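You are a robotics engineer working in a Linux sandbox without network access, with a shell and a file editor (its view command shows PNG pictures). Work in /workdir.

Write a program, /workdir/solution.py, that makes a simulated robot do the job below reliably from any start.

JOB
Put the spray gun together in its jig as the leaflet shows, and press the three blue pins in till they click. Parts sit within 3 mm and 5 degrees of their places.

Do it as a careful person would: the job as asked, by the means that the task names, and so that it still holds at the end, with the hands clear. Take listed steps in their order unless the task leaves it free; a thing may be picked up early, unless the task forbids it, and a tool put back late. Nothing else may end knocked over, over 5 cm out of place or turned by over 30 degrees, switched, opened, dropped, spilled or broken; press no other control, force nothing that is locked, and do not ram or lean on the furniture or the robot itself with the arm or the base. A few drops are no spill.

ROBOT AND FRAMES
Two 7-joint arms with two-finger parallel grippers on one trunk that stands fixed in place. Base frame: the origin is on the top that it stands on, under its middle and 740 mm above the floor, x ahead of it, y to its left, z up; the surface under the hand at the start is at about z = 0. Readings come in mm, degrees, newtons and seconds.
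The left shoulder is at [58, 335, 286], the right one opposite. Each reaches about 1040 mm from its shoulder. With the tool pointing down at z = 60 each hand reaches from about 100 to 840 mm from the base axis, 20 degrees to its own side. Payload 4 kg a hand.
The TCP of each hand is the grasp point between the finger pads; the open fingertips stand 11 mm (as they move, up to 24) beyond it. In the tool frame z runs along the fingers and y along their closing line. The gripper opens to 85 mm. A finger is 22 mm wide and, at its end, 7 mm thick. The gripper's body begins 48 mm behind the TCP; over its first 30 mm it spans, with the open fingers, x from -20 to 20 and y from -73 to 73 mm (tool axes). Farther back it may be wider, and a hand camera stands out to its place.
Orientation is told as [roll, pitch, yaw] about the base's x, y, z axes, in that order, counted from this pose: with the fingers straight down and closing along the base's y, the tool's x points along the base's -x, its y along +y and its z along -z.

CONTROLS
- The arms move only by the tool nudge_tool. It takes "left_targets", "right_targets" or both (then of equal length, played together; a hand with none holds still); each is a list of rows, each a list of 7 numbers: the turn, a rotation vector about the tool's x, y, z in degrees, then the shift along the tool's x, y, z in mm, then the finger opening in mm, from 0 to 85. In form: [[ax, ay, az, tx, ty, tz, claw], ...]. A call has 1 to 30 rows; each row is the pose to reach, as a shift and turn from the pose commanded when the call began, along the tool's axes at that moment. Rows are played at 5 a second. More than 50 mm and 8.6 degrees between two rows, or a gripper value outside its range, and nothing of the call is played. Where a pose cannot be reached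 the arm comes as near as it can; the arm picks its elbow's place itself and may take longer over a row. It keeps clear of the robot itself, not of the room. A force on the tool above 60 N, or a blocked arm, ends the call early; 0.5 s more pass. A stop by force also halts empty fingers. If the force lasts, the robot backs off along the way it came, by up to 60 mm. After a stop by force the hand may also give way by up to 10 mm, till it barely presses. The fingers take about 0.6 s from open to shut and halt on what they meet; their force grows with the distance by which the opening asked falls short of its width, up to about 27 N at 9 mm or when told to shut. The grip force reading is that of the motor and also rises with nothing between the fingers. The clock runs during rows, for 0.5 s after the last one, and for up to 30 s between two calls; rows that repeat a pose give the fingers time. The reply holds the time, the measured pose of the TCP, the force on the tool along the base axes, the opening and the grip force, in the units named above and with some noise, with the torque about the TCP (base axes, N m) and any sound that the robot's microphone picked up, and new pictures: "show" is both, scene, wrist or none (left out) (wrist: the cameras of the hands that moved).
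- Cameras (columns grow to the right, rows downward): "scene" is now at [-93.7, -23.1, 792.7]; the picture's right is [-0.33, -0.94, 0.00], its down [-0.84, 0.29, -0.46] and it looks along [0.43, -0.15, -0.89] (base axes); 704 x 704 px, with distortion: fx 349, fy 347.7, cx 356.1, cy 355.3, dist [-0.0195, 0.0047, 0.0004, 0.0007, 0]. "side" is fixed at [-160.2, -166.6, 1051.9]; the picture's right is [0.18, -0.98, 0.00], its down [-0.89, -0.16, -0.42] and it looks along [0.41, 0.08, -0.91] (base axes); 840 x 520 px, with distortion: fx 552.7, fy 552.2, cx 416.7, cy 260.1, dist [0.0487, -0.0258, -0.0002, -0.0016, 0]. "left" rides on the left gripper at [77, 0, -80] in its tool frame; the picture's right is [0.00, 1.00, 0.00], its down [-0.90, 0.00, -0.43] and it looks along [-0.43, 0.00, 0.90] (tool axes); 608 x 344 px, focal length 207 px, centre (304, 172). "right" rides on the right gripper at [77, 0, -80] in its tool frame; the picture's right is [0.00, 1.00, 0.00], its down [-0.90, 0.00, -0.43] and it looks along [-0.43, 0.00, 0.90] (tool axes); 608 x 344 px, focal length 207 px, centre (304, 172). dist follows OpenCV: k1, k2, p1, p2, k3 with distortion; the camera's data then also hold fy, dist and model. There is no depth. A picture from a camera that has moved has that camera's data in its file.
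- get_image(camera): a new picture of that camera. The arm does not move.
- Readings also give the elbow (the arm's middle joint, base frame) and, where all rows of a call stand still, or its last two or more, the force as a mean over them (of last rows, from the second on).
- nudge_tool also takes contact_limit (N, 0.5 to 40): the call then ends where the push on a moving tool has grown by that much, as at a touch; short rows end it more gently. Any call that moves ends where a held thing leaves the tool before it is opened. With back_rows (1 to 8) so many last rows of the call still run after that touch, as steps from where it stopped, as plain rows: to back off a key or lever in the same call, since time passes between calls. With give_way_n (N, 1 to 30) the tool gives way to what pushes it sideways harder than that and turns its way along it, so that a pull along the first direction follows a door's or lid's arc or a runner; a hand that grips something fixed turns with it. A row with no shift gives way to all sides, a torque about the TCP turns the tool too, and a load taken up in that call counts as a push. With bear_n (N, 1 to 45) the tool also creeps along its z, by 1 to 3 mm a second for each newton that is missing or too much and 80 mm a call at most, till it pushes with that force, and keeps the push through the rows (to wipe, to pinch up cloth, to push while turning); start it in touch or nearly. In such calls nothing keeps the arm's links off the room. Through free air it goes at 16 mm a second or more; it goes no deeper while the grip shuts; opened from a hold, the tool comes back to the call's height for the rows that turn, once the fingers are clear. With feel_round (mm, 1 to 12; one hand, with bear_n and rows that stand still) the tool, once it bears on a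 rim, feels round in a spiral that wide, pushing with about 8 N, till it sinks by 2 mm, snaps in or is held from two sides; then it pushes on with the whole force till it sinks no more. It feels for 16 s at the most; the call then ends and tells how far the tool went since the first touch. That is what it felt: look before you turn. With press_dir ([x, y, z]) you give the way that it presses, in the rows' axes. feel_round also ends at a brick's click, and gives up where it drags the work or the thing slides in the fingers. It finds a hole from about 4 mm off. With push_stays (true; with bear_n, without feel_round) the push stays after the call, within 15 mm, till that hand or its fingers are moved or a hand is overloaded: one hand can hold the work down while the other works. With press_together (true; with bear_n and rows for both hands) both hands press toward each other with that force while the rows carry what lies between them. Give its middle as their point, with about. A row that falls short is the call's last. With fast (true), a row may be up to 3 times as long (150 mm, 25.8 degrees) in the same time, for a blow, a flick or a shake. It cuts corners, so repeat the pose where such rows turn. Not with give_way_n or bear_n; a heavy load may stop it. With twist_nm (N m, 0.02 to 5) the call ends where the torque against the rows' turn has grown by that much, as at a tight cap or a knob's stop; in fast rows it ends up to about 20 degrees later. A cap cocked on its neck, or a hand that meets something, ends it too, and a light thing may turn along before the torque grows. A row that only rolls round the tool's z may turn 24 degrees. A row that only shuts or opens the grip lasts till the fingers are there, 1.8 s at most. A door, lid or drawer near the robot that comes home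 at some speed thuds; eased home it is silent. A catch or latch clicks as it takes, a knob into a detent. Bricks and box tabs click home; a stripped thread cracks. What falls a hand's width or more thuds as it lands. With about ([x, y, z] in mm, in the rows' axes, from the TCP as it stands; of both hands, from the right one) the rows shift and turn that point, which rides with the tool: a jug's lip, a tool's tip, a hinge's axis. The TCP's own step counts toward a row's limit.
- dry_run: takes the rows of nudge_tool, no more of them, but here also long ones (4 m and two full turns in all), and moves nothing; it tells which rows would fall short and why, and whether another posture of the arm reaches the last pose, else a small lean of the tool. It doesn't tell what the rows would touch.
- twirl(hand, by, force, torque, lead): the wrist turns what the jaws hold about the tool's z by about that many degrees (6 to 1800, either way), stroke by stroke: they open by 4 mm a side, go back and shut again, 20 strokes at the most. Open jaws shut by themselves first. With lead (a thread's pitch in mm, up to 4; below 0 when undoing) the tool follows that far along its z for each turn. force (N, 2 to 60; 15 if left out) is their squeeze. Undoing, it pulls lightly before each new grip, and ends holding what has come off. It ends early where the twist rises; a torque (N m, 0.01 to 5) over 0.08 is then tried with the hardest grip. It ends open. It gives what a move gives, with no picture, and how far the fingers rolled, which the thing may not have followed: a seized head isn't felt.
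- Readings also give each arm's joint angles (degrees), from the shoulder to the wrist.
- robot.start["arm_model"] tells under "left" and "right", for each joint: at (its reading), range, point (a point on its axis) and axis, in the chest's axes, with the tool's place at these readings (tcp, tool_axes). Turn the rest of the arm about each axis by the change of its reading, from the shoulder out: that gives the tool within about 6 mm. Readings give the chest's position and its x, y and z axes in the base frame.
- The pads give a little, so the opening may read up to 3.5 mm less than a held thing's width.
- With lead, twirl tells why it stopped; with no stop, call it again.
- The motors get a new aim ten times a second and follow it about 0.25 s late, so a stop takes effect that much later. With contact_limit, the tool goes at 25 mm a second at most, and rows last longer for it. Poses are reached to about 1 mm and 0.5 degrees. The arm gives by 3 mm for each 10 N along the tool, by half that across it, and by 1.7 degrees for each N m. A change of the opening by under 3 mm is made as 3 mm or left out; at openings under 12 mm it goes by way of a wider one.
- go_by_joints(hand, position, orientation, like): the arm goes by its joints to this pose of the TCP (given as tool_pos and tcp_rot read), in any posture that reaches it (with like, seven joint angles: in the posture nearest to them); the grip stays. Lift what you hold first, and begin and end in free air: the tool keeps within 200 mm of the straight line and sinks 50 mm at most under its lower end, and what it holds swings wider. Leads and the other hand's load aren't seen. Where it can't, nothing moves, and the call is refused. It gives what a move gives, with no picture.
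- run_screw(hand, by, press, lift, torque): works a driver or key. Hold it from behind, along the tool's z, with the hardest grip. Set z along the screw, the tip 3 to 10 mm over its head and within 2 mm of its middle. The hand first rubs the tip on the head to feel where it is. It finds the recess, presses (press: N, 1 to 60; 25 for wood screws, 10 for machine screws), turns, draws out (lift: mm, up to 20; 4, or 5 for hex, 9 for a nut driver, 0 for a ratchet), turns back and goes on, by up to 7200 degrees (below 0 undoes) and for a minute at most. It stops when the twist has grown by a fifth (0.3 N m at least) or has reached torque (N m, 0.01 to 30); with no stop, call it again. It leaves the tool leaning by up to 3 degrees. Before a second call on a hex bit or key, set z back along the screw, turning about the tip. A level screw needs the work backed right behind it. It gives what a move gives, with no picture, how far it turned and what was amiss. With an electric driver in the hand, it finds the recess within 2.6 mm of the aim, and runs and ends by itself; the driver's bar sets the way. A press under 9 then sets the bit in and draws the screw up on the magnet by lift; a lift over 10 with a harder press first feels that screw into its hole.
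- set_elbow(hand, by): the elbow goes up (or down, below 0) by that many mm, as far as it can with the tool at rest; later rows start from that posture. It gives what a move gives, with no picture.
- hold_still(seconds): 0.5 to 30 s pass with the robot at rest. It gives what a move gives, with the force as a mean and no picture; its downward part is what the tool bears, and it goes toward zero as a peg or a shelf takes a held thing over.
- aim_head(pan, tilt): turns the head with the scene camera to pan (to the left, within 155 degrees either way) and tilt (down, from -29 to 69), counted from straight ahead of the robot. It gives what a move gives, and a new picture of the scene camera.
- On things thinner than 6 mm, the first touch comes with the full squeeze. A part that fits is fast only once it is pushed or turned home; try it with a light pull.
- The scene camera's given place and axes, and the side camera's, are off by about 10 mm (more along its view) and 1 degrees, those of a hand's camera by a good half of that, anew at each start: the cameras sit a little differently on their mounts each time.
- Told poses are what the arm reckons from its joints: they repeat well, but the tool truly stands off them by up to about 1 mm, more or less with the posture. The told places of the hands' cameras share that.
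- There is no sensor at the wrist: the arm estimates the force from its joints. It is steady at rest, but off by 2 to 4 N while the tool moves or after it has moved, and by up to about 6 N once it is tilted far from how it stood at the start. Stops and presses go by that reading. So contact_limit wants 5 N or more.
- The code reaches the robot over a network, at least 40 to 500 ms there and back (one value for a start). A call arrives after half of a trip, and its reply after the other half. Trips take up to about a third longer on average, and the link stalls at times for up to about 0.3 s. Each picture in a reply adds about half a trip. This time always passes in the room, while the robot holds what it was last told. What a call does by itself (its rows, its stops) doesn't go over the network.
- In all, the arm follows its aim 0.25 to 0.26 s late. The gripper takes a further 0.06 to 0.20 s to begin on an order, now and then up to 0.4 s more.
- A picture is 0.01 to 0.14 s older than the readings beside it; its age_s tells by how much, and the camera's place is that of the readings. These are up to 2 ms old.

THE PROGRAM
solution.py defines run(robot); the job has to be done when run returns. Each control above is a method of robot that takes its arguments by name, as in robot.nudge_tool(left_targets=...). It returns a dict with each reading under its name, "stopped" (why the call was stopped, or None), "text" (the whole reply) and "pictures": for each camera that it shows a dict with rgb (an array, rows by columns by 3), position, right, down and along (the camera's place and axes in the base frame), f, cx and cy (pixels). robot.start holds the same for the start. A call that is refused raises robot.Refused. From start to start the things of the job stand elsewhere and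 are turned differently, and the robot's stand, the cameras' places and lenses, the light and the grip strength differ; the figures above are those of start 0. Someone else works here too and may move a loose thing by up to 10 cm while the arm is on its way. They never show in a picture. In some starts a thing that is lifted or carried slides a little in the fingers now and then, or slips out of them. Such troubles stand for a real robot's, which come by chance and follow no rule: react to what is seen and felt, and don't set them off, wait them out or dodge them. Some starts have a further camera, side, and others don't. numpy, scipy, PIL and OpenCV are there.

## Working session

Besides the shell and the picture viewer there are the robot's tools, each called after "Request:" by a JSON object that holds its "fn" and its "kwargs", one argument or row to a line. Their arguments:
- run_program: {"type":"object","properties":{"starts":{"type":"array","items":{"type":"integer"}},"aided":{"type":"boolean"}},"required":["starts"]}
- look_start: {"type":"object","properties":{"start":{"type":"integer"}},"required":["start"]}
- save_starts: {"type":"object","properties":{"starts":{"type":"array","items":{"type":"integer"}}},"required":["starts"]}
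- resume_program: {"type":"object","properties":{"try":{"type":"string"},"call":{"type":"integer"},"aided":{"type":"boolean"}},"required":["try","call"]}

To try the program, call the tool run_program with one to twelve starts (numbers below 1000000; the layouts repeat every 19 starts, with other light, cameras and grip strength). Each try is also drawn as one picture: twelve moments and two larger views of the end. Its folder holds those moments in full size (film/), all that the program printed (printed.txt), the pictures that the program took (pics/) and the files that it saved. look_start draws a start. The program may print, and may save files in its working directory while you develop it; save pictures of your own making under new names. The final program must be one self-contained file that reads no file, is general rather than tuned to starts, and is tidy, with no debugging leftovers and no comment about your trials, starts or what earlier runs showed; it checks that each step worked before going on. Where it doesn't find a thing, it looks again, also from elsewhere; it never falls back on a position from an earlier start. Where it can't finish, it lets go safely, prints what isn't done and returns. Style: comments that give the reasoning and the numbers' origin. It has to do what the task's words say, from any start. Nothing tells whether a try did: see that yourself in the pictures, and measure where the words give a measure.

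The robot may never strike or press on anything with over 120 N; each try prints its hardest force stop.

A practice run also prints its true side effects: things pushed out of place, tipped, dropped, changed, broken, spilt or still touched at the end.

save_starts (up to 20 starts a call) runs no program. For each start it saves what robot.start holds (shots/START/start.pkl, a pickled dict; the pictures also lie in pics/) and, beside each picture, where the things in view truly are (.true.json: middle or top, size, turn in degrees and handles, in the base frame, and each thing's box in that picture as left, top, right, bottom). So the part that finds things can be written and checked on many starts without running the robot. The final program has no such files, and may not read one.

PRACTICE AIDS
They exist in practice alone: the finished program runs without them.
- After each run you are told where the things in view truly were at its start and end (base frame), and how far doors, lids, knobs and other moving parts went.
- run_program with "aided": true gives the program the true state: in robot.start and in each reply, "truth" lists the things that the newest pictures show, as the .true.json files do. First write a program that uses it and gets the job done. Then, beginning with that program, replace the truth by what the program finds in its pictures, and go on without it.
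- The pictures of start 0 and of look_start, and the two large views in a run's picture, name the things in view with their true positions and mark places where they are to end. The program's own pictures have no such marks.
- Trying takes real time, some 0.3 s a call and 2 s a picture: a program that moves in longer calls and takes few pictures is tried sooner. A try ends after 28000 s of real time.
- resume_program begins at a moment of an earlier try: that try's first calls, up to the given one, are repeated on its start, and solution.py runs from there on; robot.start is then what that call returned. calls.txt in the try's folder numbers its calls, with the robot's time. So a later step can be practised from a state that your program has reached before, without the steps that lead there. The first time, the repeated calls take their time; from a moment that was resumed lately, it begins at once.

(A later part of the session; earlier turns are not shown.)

```bash
cd /workdir && cat src/f_arm.py src/g_grips.py src/h_station.py
```

```text
# ----------------------------------------------------------------------------
# Moving an arm.
# ----------------------------------------------------------------------------


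class Mishap(Exception):
    """A step didn't go as meant; it can be tried again."""


class Refusal(Mishap):
    """The robot didn't take an order, or couldn't follow it to the end."""


def tool_pose(place, yaw, lean=0.0):
    """The tool pointing down, its camera toward yaw; lean tips the fingers toward that side."""
    return flat(*place[:2], yaw + 180, place[2]) @ frame(turn=(0, lean, 0)) @ DOWN


def heading_and_lean(pose):
    """The tool's turn, split into a turn about the upright and a tilt before it."""
    x, y, z, w = Rotation.from_matrix((pose @ DOWN)[:3, :3]).as_quat()
    heading = np.degrees(2 * np.arctan2(z, w))
    return heading, turn_of(flat(0, 0, -heading) @ pose @ DOWN)


class Arm:
    """One arm with its hand and camera."""

    def __init__(self, station, side):
        self.station, self.side = station, side
        self.chain = Chain(station.reply, side)
        self.aim, self.opening = self.pose, 85.0  # as last commanded
        self.mount = None  # the camera's true place in its told one, once it is measured
        self.load = None  # (shape, pose in the tool frame) of what the hand holds

    def reading(self, name):
        return np.array(self.station.reply[f"{self.side}_{name}"], float)

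    @property
    def pose(self):
        turn = Rotation.from_euler("xyz", self.reading("tcp_rot"), degrees=True)
        return frame(self.reading("tool_pos"), turn.as_rotvec(degrees=True)) @ DOWN

    @property
    def joints(self):
        return self.reading("joint angles")

    @property
    def gap(self):
        return float(self.reading("finger_gap"))

    def skin(self):
        """Points round the hand and its load, in the tool frame."""
        points = hand_points(5 * round(self.gap / 5))
        if self.load:
            shape, held = self.load
            points = np.vstack([points, carry(held, shape.corners[::3])])
        return points

    def strain(self, joints, room):
        """A cost for each posture: near a joint's end, a singular point or an obstacle."""
        if not len(joints):
            return np.zeros(0)
        slack = np.minimum(joints - self.chain.low, self.chain.high - joints)
        slack[:, 3] = np.minimum(slack[:, 3] + 3, joints[:, 3] - 18)  # a straight elbow is weak
        balls = self.chain.forward(joints)[1]
        headroom = room.headroom(balls[:, 3:])  # the first three balls are the shoulder's own
        sunk = (self.chain.shoulder[2] + self.chain.links[0] - balls[:, 8, 2]) / 200
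        cost = ((np.maximum(22 - slack, 0) / 9) ** 2).sum(1) + sunk ** 2
        cost += (np.maximum(18 - np.abs(joints[:, [1, 5]]), 0) / 12).sum(1) ** 2
        cost += np.maximum(25 - headroom, 0) / 12
        return np.where((slack.min(1) > 5) & (headroom > 0), cost, np.inf)

    def cost(self, pose, room, points, above=0):
        """How bad the best way is to stand in this pose; points are the hand's skin.

        What is lower than the level above doesn't count as an obstacle.
        """
        rub = room.rub(np.maximum(carry(pose, points), (-np.inf, -np.inf, above)))
        if rub > 20:
            return np.inf
        return 2 * rub + self.strain(self.chain.postures(pose), room).min(initial=np.inf)

    def paths(self, goal, room):
        """Rows of poses from here to the goal, the low and straight ones first.

        The others bend round the shoulder, or away from what stands behind the jig.  The
        tool turns the short way, or as the joints would take it, or the long way.
        """
        start, shoulder = self.pose, complex(*self.chain.shoulder[:2])
        (heading, lean), (last_heading, last_lean) = map(heading_and_lean, (start, goal))
        a, b = (complex(*pose[:2, 3]) - shoulder for pose in (start, goal))
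        back = complex(*self.station.jig[:2, 1])
        ways = [lambda t: a + (b - a) * t, lambda t: a * (b / a) ** t,
                lambda t: a + (b - a) * t - 90 * np.sqrt(4 * t * (1 - t)) * back]

        def shares(angle):
            return np.linspace(0, 1, int(max(abs(b - a) / 45, angle / 18, 2)) + 2)

        def turning(turn):
            return np.array([flat(0, 0, heading + t * turn) @ frame(turn=lean + t * (last_lean - lean)) @ DOWN
                             for t in shares(max(abs(turn), np.linalg.norm(last_lean - lean)))])

        short = (last_heading - heading + 180) % 360 - 180
        rows = [(turning(turn), way) for turn in (short, short - np.copysign(360, short)) for way in ways]
        ends = self.chain.postures(goal)
        if len(ends):
            change = ends - self.joints
            change = change[np.argmin(self.strain(ends, room) + abs(change).max(1) / 100)]
            swung = self.chain.forward(self.joints + np.outer(shares(abs(change).max()), change))[0]
            rows[3:3] = [(swung, ways[0]), (swung, None)]
        for rise, (row, way) in itertools.product((0, 50, 130, 240), rows):
            row, t = row.copy(), np.linspace(0, 1, len(row))
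            if way:
                row[:, 0, 3], row[:, 1, 3] = (shoulder + way(t)).real, (shoulder + way(t)).imag
            row[:, 2, 3] = start[2, 3] + t * (goal[2, 3] - start[2, 3]) + rise
            steps = np.linspace(0, rise, 1 + round(rise / 48))
            yield np.array([shifted(start, z * UP) for z in steps] + list(row[1:-1])
                           + [shifted(goal, z * UP) for z in steps[::-1]])

    def thread(self, poses, room):
        """The cheapest unbroken row of postures through the poses (Viterbi), and its cost."""
        layers, choices, total = [self.joints[None]], [], np.zeros(1)
        for k, pose in enumerate(poses[1:], 2):
            postures = self.chain.postures(pose)
            if not len(postures):
                return None, np.inf
            jump = np.abs(postures[:, None] - layers[-1]).max(2)
            step = total + (jump / 40) ** 2 + np.where(jump > 60, 60, 0)
            weight = 2.0 if k == len(poses) else 0.15  # the hand works at the end
            total = step.min(1) + weight * self.strain(postures, room)
            layers.append(postures)
            choices.append(step.argmin(1))
        picks = [total.argmin()]
        for choice in choices[::-1]:
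            picks.insert(0, choice[picks[0]])
        return [layer[k] for layer, k in zip(layers, picks)], total.min()

    def swing(self, posture, room, rubs):
        """Whether the straight way to the posture is as free as a planned one with these rubs."""
        first = self.joints
        shares = np.linspace(0, 1, 4 + int(np.abs(posture - first).max() / 5))[:, None]
        poses, balls = self.chain.forward(first + shares * (posture - first))
        poses[:, :3, 3] += (1 - shares) * (self.pose[:3, 3] - poses[0, :3, 3])
        places = poses[:, :3, 3]
        ends = places[[0, -1], 2]
        # go_by_joints would make a detour of its own for a wide or a deep swing, and a
        # load is kept low so that it can't fall far.
        stray = np.linalg.norm(places - places[0] - shares * (places[-1] - places[0]), axis=1)
        if (stray.max() > 130 or places[:, 2].min() < ends.min() - 25
                or (self.load and places[:, 2].max() > ends.max() + 25)
                or room.headroom(balls[1:, 3:]).min() < -15):
            return False
        skin = self.skin()
        own = np.array([room.rub(carry(pose, skin)) for pose in poses])
        return own.max() < rubs.max() + 0.1 and own.mean() < rubs.mean() + 0.03

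    def hop(self, pose, posture):
        """One move by the joints; tells whether the robot took the order."""
        turn = Rotation.from_matrix((pose @ DOWN)[:3, :3])
        try:
            self.station.call("go_by_joints", hand=self.side, position=pose[:3, 3].tolist(),
                              orientation=turn.as_euler("xyz", degrees=True).tolist(),
                              like=posture.tolist())
        except Refusal:
            return False
        self.arrive(pose)
        self.check(pose, 8)
        return True

    def route(self, goal, room):
        """The best of the paths: its poses, its postures, and how much the hand rubs in each."""
        skin, routes = self.skin(), []
        for order, poses in enumerate(self.paths(goal, room)):
            rubs = np.array([room.rub(carry(pose, skin)) for pose in poses])
            extra = rubs.max() - max(rubs[0], rubs[-1]) + rubs[1:-1].mean()
            postures, cost = self.thread(poses, room) if extra < 3 + rubs[0] else (None, np.inf)
            if cost < np.inf:
                routes.append((cost + 40 * extra + 0.4 * order, poses, postures, rubs))
                if cost < 25 and extra < 0.05:
                    break
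        if not routes:
            raise Mishap("the arm finds no free way")
        return min(routes, key=lambda route: route[0])[1:]

    def follow(self, room, poses, postures, rubs):
        """Go along a route, in as few joint moves as keep clear of the room."""
        here = 0
        while here < len(poses) - 1:
            for k in range(len(poses) - 1, here, -1):
                if ((k == here + 1 or self.swing(postures[k], room, rubs[here:k + 1]))
                        and self.hop(poses[k], postures[k])):
                    break
            else:
                self.glide(poses[k])
            here = k

    def travel(self, goal):
        """Go through free air to the goal; where the arm gets stuck, it plans once more."""
        room = self.station.room(self, passing=True)
        try:
            self.follow(room, *self.route(goal, room))
        except Refusal:
            self.follow(room, *self.route(goal, room))

    def check(self, goal, within):
        if self.station.reply["stopped"]:
            raise Mishap(self.station.reply["stopped"].split(";")[0])
        if apart(self.pose, goal)[0] > within:
            raise Refusal("a move fell short")

    def nudge(self, *legs, **options):
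        """Go along straight legs, each (goal, opening, mm a row); tells what stopped the move."""
        rows, last = [], self.aim
        for goal, opening, stride in legs:
            step = inverse(last) @ goal
            distance, angle = apart(last, goal)
            for share in np.linspace(0, 1, int(max(distance / stride, angle / 6)) + 2)[1:]:
                row = inverse(self.aim) @ last @ frame(share * step[:3, 3], share * turn_of(step))
                rows.append([*turn_of(row).tolist(), *row[:3, 3].tolist(), float(np.clip(opening, 0, 85))])
            last, self.opening = goal, opening
        reply = self.station.call("nudge_tool", **{self.side + "_targets": rows + rows[-1:]}, **options)
        self.arrive(last)
        return reply["stopped"]

    def arrive(self, goal):
        """Rows count from the commanded pose: the goal, unless the arm ended elsewhere."""
        missed = self.station.reply["stopped"] or apart(self.pose, goal)[0] > 3
        self.aim = self.pose if missed else goal

    def glide(self, goal, opening=None, stride=25):
        """A short straight move that should meet nothing."""
        self.nudge((goal, self.opening if opening is None else opening, stride))
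        self.check(goal, 4)

    def set_fingers(self, opening):
        self.nudge((self.aim, opening, 1))


# ----------------------------------------------------------------------------
# How each part is held, and where it goes.
# ----------------------------------------------------------------------------


@dataclasses.dataclass(eq=False)
class Grip:
    pose: np.ndarray  # the tool's, in the part's frame
    width: float  # of the part between the pads
    opening: float  # with which the fingers come down
    cost: float
    rest: int = 0  # in which of its rests the part is put down from this grip

    def tool(self, pose):
        """Where the tool goes for a part at this pose: with both fingertips equally high."""
        tool = pose @ self.pose
        turn = -np.degrees(np.arcsin(tool[2, 1])) * unit(np.cross(tool[:3, 1], UP))
        return about(carry(tool, tip_beyond(self.width) * UP), 0, turn) @ tool

    def suits(self, pose):
        """Whether the hand then comes from above, closes about level and stays off the bench."""
        across, closing, along, height = (pose @ self.pose)[2]
        return (abs(closing) < 0.35 and along < -0.3
                and height + tip_beyond(self.width) * along - 11 * abs(across) > -1.5)


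@dataclasses.dataclass(eq=False)
class Part:
    name: str
    shape: Shape
    edges: list  # the shapes that are fitted to pictures
    rests: list  # the poses in which it lies on the level z = 0, the usual one first
    grips: list  # these leave the fingers room in the shell
    ferry: list  # with these the part can only be moved to another spot on the bench
    places: list  # in the jig's frame; more than one where the part is round
    engage: float  # how far above its place it first meets something
    play: float  # how far it may be off to the side and still go down
    drop: float = 0.0  # how far above its place it is let go
    passing: list = ()  # grips of the toppled part, from which the other hand takes it over

    def stands(self, pose):
        """Whether it is a round part, whose axis is x, on its end."""
        return len(self.places) > 1 and abs(pose[2, 0]) > 0.7

    def lying_at(self, spot, rest=0):
        return shifted(self.rests[rest], (spot - carry(self.rests[rest], self.shape.middle)) * [1, 1, 0])


def pinches(x, y, headings, low, width, leans=(0,), cost=0.0, room=7):
    """Grips with the fingertips' middle at (x, y) and their lowest corner at z = low.

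    The camera is toward the heading; the fingers come down with room mm to spare each side.
    """
    back = frame((0, 0, -tip_beyond(width)))
    return [Grip(tool_pose((x, y, low + 11 * abs(np.sin(np.radians(lean)))), heading, lean) @ back,
                 width, width + 2 * room, cost + abs(lean) / 8)
            for heading in headings for lean in leans]


def nips(x, headings, low, width, leans, cost=0.0, room=7):
    """Leaning grips of a round thing that lies along x, with the pads' lower corners alone.

    The stretch of its axis that these corners cover has its middle at x.
    """
    grips = []
    for heading, lean in itertools.product(headings, leans):
        angle = np.radians(abs(lean))
        ahead = (11 * np.cos(angle) + low / np.tan(2 * angle)) * np.sign(lean) * np.cos(np.radians(heading))
        grips += pinches(x + ahead, 0, [heading], low, width, [lean], cost, room)
    return grips


def lying(height):
    return flat(0, 0, 0, height)


def on_end(height):
    """With x upward."""
    return frame((0, 0, height), (0, -90, 0))


def toppled(shape, heading=None):
    """On the side that faces this heading, with its top toward -x; or else upside down."""
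    pose = (frame(turn=(180, 0, 0)) if heading is None
< truncated lines 326-343 >
...th = shifted(CATCH_RESTS[rest], (0, -(across.min() + across.max()) / 2, -4.2)), np.ptp(across)
    faces = [grip for y, low in itertools.product((0, 9, -9), (-2, 3))
             for grip in pinches(-9.5, y, [90, 270], low, 19, WIDE[:3], 16 + abs(y) / 3 + low / 2, room=5)]
    return (regrasped(nips(-14.5, [0], -3, width, [60]) + nips(-16.5, [180], -3, width, [-30]), pose)
            + regrasped(nips(-4.5, [180], -3, width, [60]) + faces, pose, rest))


def offering(rest):
    """Grips at either end of the toppled trigger, with the camera turned away from its middle."""
    pose, grips = TRIGGER_RESTS[rest], []
    width = 12 if abs(pose[2, 2]) > 0.5 else 19
    for place, outward in (((-0.3, -100, 9.5), -1), ((-2.2, -21, 9.5), 1)):
        heading = yaw_of(pose @ flat(0, 0, 90 * outward))
        grips += pinches(*carry(pose, place)[:2], [heading], 3, width, (0, 20, -20))
    return regrasped(grips, pose, rest)


WIDE = (0, 15, -15, 30, -30)
# A part that has fallen may lie on any side of its hull.
CATCH_RESTS = [lying(0)] + [toppled(CATCH, heading) for heading in (15.7, 155.5, 259.5, None)]
TRIGGER_RESTS = [lying(0)] + [toppled(TRIGGER, heading) for heading in (0.1, 182.3, None)]
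CATCH_PART = Part(
    "safety catch", CATCH, [CATCH], CATCH_RESTS,
    pinches(-3.55, 20.2, [-80], 10.5, 9, (0, 10, -10), room=5),
    pinches(-3.7, 21, [-80, 100], 5, 9, WIDE, room=5) + pinches(-2.1, 11.7, [10, 190], 4, 38, WIDE, 2, room=5)
    + tumbling(1) + tumbling(2) + tumbling(3),
    [flat(*CATCH_POST, 0, FLOOR)], engage=TOP - FLOOR, play=0.7)
TRIGGER_PART = Part(
    "trigger", TRIGGER, [TRIGGER], TRIGGER_RESTS,
    pinches(-3.2, -30, [84], 4, 12, (0, 15, -15), room=6)
    + pinches(-3.5, -50, [92.3], 4, 12, (0, 15, -15), 2, room=6),
    [grip for x, y, heading, width in ((0, 4, 90, 17), (-2.7, -25, 84, 12), (-3.5, -52, 92.3, 12),
                                       (-2.6, -70, 92.3, 12), (0.9, -105, 97.4, 12))
     for grip in pinches(x, y, [heading, heading + 180], 4, width, WIDE, abs(y + 52) / 20, room=5)],
    [flat(*TRIGGER_POST, 0, FLOOR)], engage=TOP - FLOOR, play=0.7,
    passing=offering(1) + offering(2) + offering(3))
SPRING_PART = Part(
    "spring", SPRING, [SPRING], [lying(5.5), on_end(12.5)],
    pinches(0, 0, [0, 180], -2.3, 11, room=4),
    pinches(0, 0, [0, 180], -2.3, 11, room=4) + nips(0, [0, 180], -2.8, 11, WIDE[1:], room=4)
    + pinches(0, 0, [90, 270], -3, 25, WIDE, 6, room=5)
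    + nips(7.5, [0], -3.5, 11, [-30], 8),  # the last one lays it down if it stands on end
    [flat(-19.8, 55, yaw, RIM) for yaw in (0, 180)], engage=15, play=0.9, drop=0.8)
VALVE_PART = Part(
    "valve", VALVE, [BRASS], [lying(9.5)],
    pinches(5.1, -44.5, [99.8], -3, 12, room=4),
    pinches(5.1, -44.5, [99.8, -80.2], -7, 12, WIDE),
    [flat(39, 67.3, 0, RIM)], engage=12, play=0.7, drop=0.5)
COVER_PART = Part(
    "cover", COVER, [COVER, LABEL], [lying(0)],
    pinches(53.6, 7.5, [101.8], 2.5, 44.2, (0, 12, -12), room=6),
    pinches(53.6, 7.5, [101.8, -78.2], 2, 44.2, WIDE) + pinches(-5, 59.3, [0, 180], 2, 62, WIDE, 1),
    [flat(0, 0, 0, RIM)], engage=TOP - RIM, play=0.7)
# A pin is taken by its head from behind, so that a quarter turn about the pads stands it up
# with its shaft free.  It is let go with its tip 10 mm under the cover's top.
PIN_PARTS = [Part(
    f"pin {number}", PIN, [PIN], [lying(5.75), on_end(0)],
    [dataclasses.replace(grip, cost=cost) for grip, cost in zip(nips(2, [0], -4.5, 11.5, (60, 52)), (0, 2))],
    pinches(4.5, 0, [0, 180], -4, 11.5) + nips(4.5, [0, 180], -4.5, 11.5, WIDE[1:])
    + pinches(13.4, 0, [90, 270], -4, 26.8, (0, 15, -15), 4, room=5) + nips(24, [0], -4.5, 4.8, [-30], 15),
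    [flat(*hole, yaw, TOP + 26.8 - 10) @ frame(turn=(0, 90, 0)) for yaw in range(0, 360, 20)],
    engage=10, play=1.3) for number, hole in enumerate(PIN_HOLES, 1)]
PARTS = [CATCH_PART, TRIGGER_PART, SPRING_PART, VALVE_PART, COVER_PART] + PIN_PARTS


# ----------------------------------------------------------------------------
# The workplace: looking, and what is known of it.
# ----------------------------------------------------------------------------

JIG = Shape([box((-107, 107), (-103, 103), (0, TOP))])
HEAD_AIMS = [(0, 60), (-40, 55), (40, 55), (0, 35)]  # pan, tilt


class Station:
    """The robot, the last reply from it, and what its cameras have shown."""

    def __init__(self, robot):
        self.robot, self.reply = robot, robot.start
        self.gains = {name: colour_gains(robot.start["pictures"][name])
                      for name in ("scene", "left", "right")}
        self.arms = [Arm(self, "right"), Arm(self, "left")]
        self.bench = Bench()
        self.scene_mount = np.eye(4)
        self.plate = None  # the pose of the jig's plate, which is bolted down
        self.jig = None  # that of the gun's frame on it, as the last picture showed it
        self.fitted = {}  # part: its pose in the jig's frame, for the parts that are in place
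        self.slabs = {}  # shape: pose, of the wide low things that are known
        self.overviews = []  # pictures of much of the bench, the newest first
        self.heights = None
        self.parked = set()

    @property
    def case(self):
        return GUN if COVER_PART in self.fitted else SHELL

    def call(self, control, **arguments):
        """Give an order.  A reply leaves out the readings that can't have changed."""
        try:
            self.reply = {**self.reply, "heard": None, **getattr(self.robot, control)(**arguments)}
        except self.robot.Refused as why:
            raise Refusal(f"{control} was refused: {why}") from None
        return self.reply

    def room(self, arm, passing=False):
        """The obstacles for this arm; the other one counts unless it is yet to be parked.

        A passing hand keeps above the whole jig, and above a loose part wherever that may lie.
        """
        if self.heights is None:
            self.heights = self.bench.heights(self.jig, [*self.slabs.items(), (PLATE, self.jig)])
        heights = np.maximum(self.heights, LOOSE * passing)
        for shape, place in ([(shape, np.eye(4)) for shape in ([JIG] if passing else RELIEF)]
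                             + [(part.shape, place) for part, place in self.fitted.items()]):
            heights = np.maximum(heights, PLAN.mask(shape, self.jig @ place) * np.float32(shape.top(place)))
        balls = [other.chain.column if other is arm or self.parked == {arm} else other.chain.body(other.joints)
                 for other in self.arms]
        return Room(heights, np.vstack([KEEP_OFF, *balls]))

    def jig_distance(self, spot):
        """How far outside the jig's plate the spot is."""
        return (np.abs(carry(inverse(self.jig), spot)[:2]) - PLATE.corners.max(0)[:2]).max()

    def take_in(self, view, **how):
        self.bench.take_in(view, **how)
        self.heights = None

    def note_slab(self, shape, pose):
        self.slabs[shape], self.heights = pose, None

    def view(self, arm=None):
        """A new picture from the arm's camera or else the head's, with the robot masked."""
        name = arm.side if arm else "scene"
        picture = self.call("get_image", camera=name)["pictures"][name]
        # A hand camera's place is reckoned from the tool's, since it is the tool that is aimed.
        pose = (told_pose(picture) @ self.scene_mount if not arm
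                else arm.pose @ LENS @ (np.eye(4) if arm.mount is None else arm.mount))
        view = View(picture, pose, self.gains[name])
        balls = np.vstack([STAND] + [other.chain.body(other.joints)[:None if other is not arm else 20]
                                     for other in self.arms])
        view.hidden = view.mask(balls_shape(balls + [0, 0, 0, 5]), np.eye(4))
        if arm:
            view.hidden |= view.mask(fingers(arm.gap), arm.pose, 2)
        return view

    def overview(self, aim=None):
        if aim:
            self.call("aim_head", pan=aim[0], tilt=aim[1])
        view = self.view()
        self.take_in(view)
        self.overviews.insert(0, view)
        return view

    def survey(self):
        """Find the jig with the head's camera, and map the bench."""
        for least, aim in itertools.product((0.48, 0.41), HEAD_AIMS):
            if self.search_jig(self.overview(aim), least):
                return
        raise Mishap("the jig isn't to be seen")

    def search_jig(self, view, least, wanted=lambda spot: True):
        """Look for the dark shell on its white plate; tells whether it scored well enough."""
        for score, pose in search(view, SHELL, np.eye(4), "white", wanted)[:1]:
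            if score > least:
                x, _, _ = fit([(view, SHELL, lambda x: pose @ flat(*x), view.hidden)],
                              (8, 8, 4), (14, 10, 7, 4, 2.5, 2))
                self.jig = pose @ flat(*x)
                return True
        return False

    def see_jig(self, view, hidden=0):
        """Correct the jig's pose by a close picture, so that the arm's own error drops out.

        That error, up to 1 mm, shifts the plate and the shell alike; the shell has another
        1 mm of play.  The search for edges is short, for a shadow's edge may lie close by.
        """
        hidden = view.hidden | hidden
        for part, place in self.fitted.items():
            if part is not COVER_PART:
                hidden |= view.mask(part.shape, self.jig @ place, 4)
        x, counts, shares = fit(
            [(view, PLATE, lambda x: self.plate @ flat(*x[:4]), hidden | view.mask(self.case, self.plate, 2)),
             (view, self.case, lambda x: self.plate @ flat(*x[:4]) @ flat(*x[4:]), hidden)],
            (1.5, 1.5, 0.7, 0.7, 0.5, 0.5, 0.3, 0.5), (4, 2.5, 2, 1.5))
        if np.dot(counts, shares) > max(60, sum(counts) / 2):
            self.jig = self.plate @ flat(*x[:4]) @ flat(*x[4:7])

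    def park(self, arm):
        """Put the hand high up on its own side, as far out as the room allows."""
        room, outward = self.room(arm), np.sign(arm.chain.shoulder[1])
        options = []
        for bearing, turn in itertools.product(range(-20, 80, 10), (180, 90, -90)):
            spot = carry(flat(*arm.chain.shoulder[:2], outward * bearing), (330, 0, 340))
            pose = tool_pose(spot, outward * bearing + turn)
            options.append((arm.cost(pose, room, arm.skin()) - bearing / 25
                            + apart(pose, arm.pose)[1] / 200, pose))
        arm.travel(min(options, key=lambda option: option[0])[1])
        self.parked.add(arm)

    def use(self, arm):
        """Clear the other arm away, and see that this one's camera is measured."""
        for other in self.arms:
            if other is not arm and other not in self.parked:
                self.park(other)
                if arm.mount is None:
                    self.overview()  # of what that arm has hidden so far
        self.parked.discard(arm)
        if arm.mount is None:
            self.calibrate(arm)

    def lookout(self, arm, spot, distance, room, unlike=(), aside=0):
        """The (cost, pose) from which the arm best looks at the spot, unlike some earlier poses.

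        The spot is to show aside mm to the right of the picture's middle.
        """
        options = []
        for yaw, lean, far in itertools.product(range(0, 360, 30), range(-20, 60, 15), (1, 1.35)):
            pose = tool_pose((0, 0, 0), yaw, lean)
            lens = pose @ LENS
            sight = spot - np.outer(np.linspace(70 / distance, far, 12),
                                    lens[:3, :3] @ (aside, 0, distance))
            pose = shifted(pose, sight[-1] - lens[:3, 3])
            alike = sum(max(100 - apart(pose, other)[1], 0) / 12 for other in unlike)
            cost = (abs(lean - 25) / 12 + 5 * (far - 1) + apart(pose, arm.pose)[1] / 120 + alike
                    + 2 * room.rub(sight))
            options.append((cost, pose))
        best = (np.inf, None)
        for cost, pose in sorted(options, key=lambda option: option[0]):
            if cost > best[0]:
                break
            cost += arm.cost(pose, room, hand_points(85))
            if cost < best[0]:
                best = (cost, pose)
        return best

    def look(self, arm, spot, distance, **how):
        """A picture of the spot from about this distance, with the fingers out of the way."""
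        _, pose = self.lookout(arm, spot, distance, self.room(arm, passing=True), **how)
        if pose is None:
            raise Mishap("the hand can't get to look there")
        arm.travel(pose)
        if arm.opening < 85:
            arm.set_fingers(85)
        return self.view(arm)

    def calibrate(self, arm):
        """Measure how the hand's camera sits on its mount, from four looks at the jig.

        Only one mount makes the jig stand still while the hand turns, tilts and shifts over it.
        """
        told, poses, views = self.jig, [], []
        first = self.plate is None
        for distance, aside in ((260, 0), (200, 90), (190, -90), (200, 0)):
            views.append(self.look(arm, self.jig[:3, 3], distance, unlike=poses, aside=aside))
            poses.append(arm.pose)
            if first and len(views) == 1:
                self.search_jig(views[0], 0.4, lambda spot: self.jig_distance(spot) < 0)
        jig = shifted(self.jig, -self.jig[2, 3] * UP)

        def place(k, shape):
            # The unknowns: the mount, the plate, the shell's play on the plate, and the
            # arm's own error in each posture.
            def moved(x):
                error = x[12 + 6 * k:18 + 6 * k]
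                true = views[k].pose @ frame(x[:3], x[3:6]) @ frame(error[:3], error[3:])
                return (views[k].pose @ inverse(true) @ jig @ flat(*x[6:9])
                        @ flat(*(shape is not PLATE) * x[9:12]))
            return moved

        x, counts, shares = fit([(view, shape, place(k, shape), view.hidden)
                                 for k, view in enumerate(views) for shape in (self.case, PLATE)],
                                [6] * 3 + [0.7] * 3 + [8, 8, 1.5] + [1, 1, 0.5]
                                + ([0.4] * 3 + [0.08] * 3) * 4, (16, 12, 9, 6, 4, 2.5, 2, 2))
        if np.average(shares, weights=counts) < 0.5:
            raise Mishap("the camera can't be measured against the jig")
        arm.mount, self.plate = frame(x[:3], x[3:6]), jig @ flat(*x[6:9])
        self.jig = self.plate @ flat(*x[9:12])
        if first:
            # The head's camera is off by as much as it misplaced the jig.
            seen_from = self.overviews[0].pose
            self.scene_mount = inverse(seen_from) @ shifted(seen_from, (self.jig - told)[:3, 3])
            self.bench = Bench()
            for view in self.overviews:
                view.pose = view.pose @ self.scene_mount
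                self.take_in(view)
        for view in views:
            view.pose = view.pose @ arm.mount
            self.take_in(view, radius=1.3 * view.eye[2])
        self.overviews += views
```

```bash
cd /workdir && sed -n 76,100p src/g_grips.py; cat src/i_find.py
```

```text
    return flat(0, 0, 0, height)


def on_end(height):
    """With x upward."""
    return frame((0, 0, height), (0, -90, 0))


def toppled(shape, heading=None):
    """On the side that faces this heading, with its top toward -x; or else upside down."""
    pose = (frame(turn=(180, 0, 0)) if heading is None
            else frame(turn=(0, -90, 0)) @ flat(0, 0, 180 - heading))
    return shifted(pose, -carry(pose, shape.corners)[:, 2].min() * UP)


def regrasped(grips, pose, rest=0):
    """Grips that were laid out round the part at this pose, in the part's own frame."""
    return [dataclasses.replace(grip, pose=inverse(pose) @ grip.pose, rest=rest) for grip in grips]


def tumbling(rest):
    """Grips across the ends of the catch on this side, for a quarter turn about the pads.

    Taken by its top it can be stood up; taken by its bottom, brought down from its back.
    The ends are round, with their axes 4 mm up, and the catch is 19 mm thick.  Where there


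# ----------------------------------------------------------------------------
# Finding a part.
# ----------------------------------------------------------------------------

SURE = 0.45  # a true fit has over half of its outline on edges, a false one under a quarter
# How far a fit may stray (x, y, z and the turns about them) for a part that lies flat, for a
# long one that may be propped on something, and for a small one that has fallen.
LEVEL, ASKEW, FALLEN = (4, 4, 0.2, 0.05, 0.05, 6), (4, 4, 5, 4, 4, 6), (4, 4, 3, 12, 12, 8)


def fit_part(part, views, place, sigma):
    """The part's fitted pose, and the share of its outline that lies on edges."""
    targets = []
    for view in views:
        pipes = view.mask(PIPES, place(np.zeros(len(sigma))), 1) if part is VALVE_PART else 0
        targets += [(view, shape, place, view.hidden | pipes) for shape in part.edges]
    x, counts, shares = fit(targets, sigma, (10,) * (part is VALVE_PART) + (7, 5, 3, 2, 2))
    return place(x), np.dot(counts, shares) / max(sum(counts), 20)


def fit_near(part, views, pose, sigma):
    middle = carry(pose, part.shape.middle)
    return fit_part(part, views, lambda x: about(middle, x[:3], x[3:]) @ pose, sigma)


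def fit_blob(view, shape, pose, hidden=0, margin=5):
    """For a thing with no clean edge: match the middle and the long axis of its colour.

    That is taken within margin pixels.  Returns the pose, and how well the two patches
    then cover each other.
    """
    def moments(mask):
        points = view.on_plane(np.argwhere(mask)[:, ::-1], middle[2])
        (xx, xy), (_, yy) = np.cov(points[:, :2].T)
        return points.mean(0), np.degrees(np.arctan2(2 * xy, xx - yy)) / 2

    shown, middle = 1 - (view.hidden | hidden), carry(pose, shape.middle)
    for _ in range(4):
        own = view.mask(shape, pose) * shown
        blob = view.colours[shape.colour] * view.mask(shape, pose, margin) * shown
        if min(own.sum(), blob.sum()) < 20:
            return pose, 0.0
        (spot, heading), (true_spot, true_heading) = moments(own), moments(blob)
        turn = 0 if abs(pose[2, 0]) > 0.7 else (true_heading - heading + 90) % 180 - 90
        pose = about(spot, true_spot - spot, turn * UP) @ pose
    own = view.mask(shape, pose) * shown
    return pose, (own * blob).sum() / np.maximum(own, blob).sum()


def coiled(view, pose):
    """How much of the light's change along a lying spring has the pitch of its turns (0 to 1)."""
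    along = np.arange(-11.25, 11.25, 0.25)
    light = sample(view.rgb, view.project(carry(pose, box(along, (0,), (4.7,))))).mean(1)
    light = light - np.polyval(np.polyfit(along, light, 2), along)
    return abs(np.mean(light * np.exp(2j * np.pi * along / 3.75))) * np.sqrt(2) / (light.std() + 1)


def fit_pin(part, views, pose):
    """Fit a lying pin.  It is level, or tipped by 11 degrees onto its point, or propped.

    One picture hardly tells which; one from behind and one from the side do.
    """
    edge = np.array([9, 0, -5.75])  # of the head; it tips about this

    def place(x):
        return (frame(carry(pose, edge) + x[:3], (yaw_of(pose) + x[3]) * UP)
                @ frame(turn=(0, 5.5 + x[4], 0)) @ frame(-edge))

    return fit_part(part, views, place, (4, 4, 0.2, 6, 3) if len(views) == 1 else (4, 4, 0.7, 6, 8))


def locate(part, views, pose):
    """The pose of a part that rests at about this one, and how well it fits the pictures."""
    view = views[-1]
    if part is SPRING_PART:
        pose, share = fit_blob(view, SPRING, pose)
        return pose, share if part.stands(pose) else min(share, coiled(view, pose))
    if part.shape is PIN and not part.stands(pose):
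        return fit_pin(part, views, pose)
    level = fit_near(part, [view], pose, LEVEL)
    if part.shape.size > 100:
        askew = fit_near(part, [view], pose, ASKEW)
    elif part is CATCH_PART and abs(pose[2] - part.rests[0][2]).max() > 0.5:
        askew = fit_near(part, views, pose, FALLEN)
    else:  # the tilt of a small thing on the bench doesn't show
        return level
    # A wide thing that isn't on the bench itself is likely to be propped on something.
    propped = part.shape.size > 150 and pose[2, 3] > part.rests[0][2, 3] + 2
    return askew if askew[1] > level[1] + (-0.05 if propped else 0.12) else level


class Finder:
    """Searches the pictures for parts, and takes more pictures where it has to."""

    def __init__(self, station):
        self.station = station
        self.proof = None  # the picture in which a part was last spotted

    def ground(self, spot):
        """The height of what a small thing at this spot would lie on."""
        def within(corners, pose):
            local = carry(inverse(pose), spot)[:2]
            return cv2.pointPolygonTest(np.float32(corners[:, :2]), local.tolist(), False) >= 0

        station = self.station
        if within(OUTLINE, station.jig) and not within(WINDOW, station.jig):
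            return TOP if station.case is GUN else 14.5 if within(POCKET, station.jig) else FLOOR
        for shape, pose in [(PLATE, station.jig), *station.slabs.items()]:
            if within(cv2.convexHull(np.float32(shape.corners[:, :2]))[:, 0], pose):
                return shape.top(np.eye(4))
        return 0

    def sightings(self, part, views):
        """Rough poses of the part on the bench, the likeliest first.

        The spring is a mere speck from afar, so the block that it is kept on stands for it.
        """
        shape, rest = (BLOCK, np.eye(4)) if part is SPRING_PART else (part.shape, part.rests[0])
        finds = [find for view in views for find in search(view, shape, rest)]
        for score, pose in sorted(finds, key=lambda find: -find[0])[:4]:
            if score > 0.33 and self.station.jig_distance(carry(pose, shape.middle)) > 0:
                if shape is BLOCK:
                    self.station.note_slab(BLOCK, pose)
                    pose = pose @ lying(20) @ part.rests[0]
                yield pose

    def forget(self, part, pose):
        """The part has been taken from this pose, so the old pictures no longer count there."""
        for view in self.station.overviews:
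            margin = 2 + int(12 * view.f[0] / np.linalg.norm(view.eye - pose[:3, 3]))  # 12 mm
            view.hidden |= view.mask(part.shape, pose, margin)

    def spot(self, part, view, near, radius):
        """The part's pose in a close picture, or None if it isn't within radius of near."""
        station, long = self.station, part.shape.size > 100
        pins = [(station.jig @ place)[:3, 3] for done, place in station.fitted.items() if done.shape is PIN]

        def close(spot):
            return (np.linalg.norm((spot - near)[:2]) < radius + part.shape.size / 2
                    and all(np.linalg.norm((spot - pin)[:2]) > 14 for pin in pins))

        def bears(level, spot):
            """A long part lies on the bench or across the jig, a small one on what is under it."""
            if long:
                return level == 0 or (level in (FLOOR, RIM, TOP)
                                      and station.jig_distance(spot) < part.shape.size / 3)
            return level == self.ground(spot)

        if part is SPRING_PART:
            for score, pose in search(view, BLOCK, np.eye(4), None, close)[:1]:
                if score > 0.5:
                    station.note_slab(BLOCK, pose)
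        finds = []
        for rest, level in itertools.product(part.rests, (0, 6, FLOOR, 14.5, RIM, TOP)):
            def wanted(spot):
                return close(spot) and bears(level, spot)

            # A thing on end is a mere dot from above: it counts only on the open bench.
            backdrop = "bench" if part.stands(rest) else None
            for score, pose in search(view, part.shape, lying(level) @ rest, backdrop, wanted)[:3]:
                middle = carry(pose, part.shape.middle)
                if score > 0.3 and wanted(middle):
                    pose, share = locate(part, [view], pose)
                    if share > SURE:
                        doubt = (np.linalg.norm(middle - near) + level * long) / 200
                        doubt += 0.15 * (rest is not part.rests[0])
                        finds.append((score + share - doubt, pose))
        if not finds:
            return None
        pose, self.proof = max(finds, key=lambda find: find[0])[1], view
        station.take_in(view, radius=1.2 * view.eye[2], without=view.mask(part.shape, pose, 3))
        return pose

    def guesses(self, part, last):
        """Poses near which the part may be, in the order in which they are worth a look."""
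        station = self.station
        if last is not None:
            yield last
        yield from self.sightings(part, station.overviews)
        for arm in station.arms:
            if arm not in station.parked:
                station.park(arm)
        for aim in HEAD_AIMS[:3]:
            yield from self.sightings(part, [station.overview(aim)])
        yield part.lying_at(station.jig[:3, 3])
        # At last the hands look over all of the bench, from the jig outward.
        spots = box(np.arange(50, 900, 190), np.arange(-700, 701, 200), (0,))
        for spot in sorted(spots, key=station.jig_distance):
            if distance_to(station.bench.bare)[cells(spot)] < 120:
                yield part.lying_at(spot)
```

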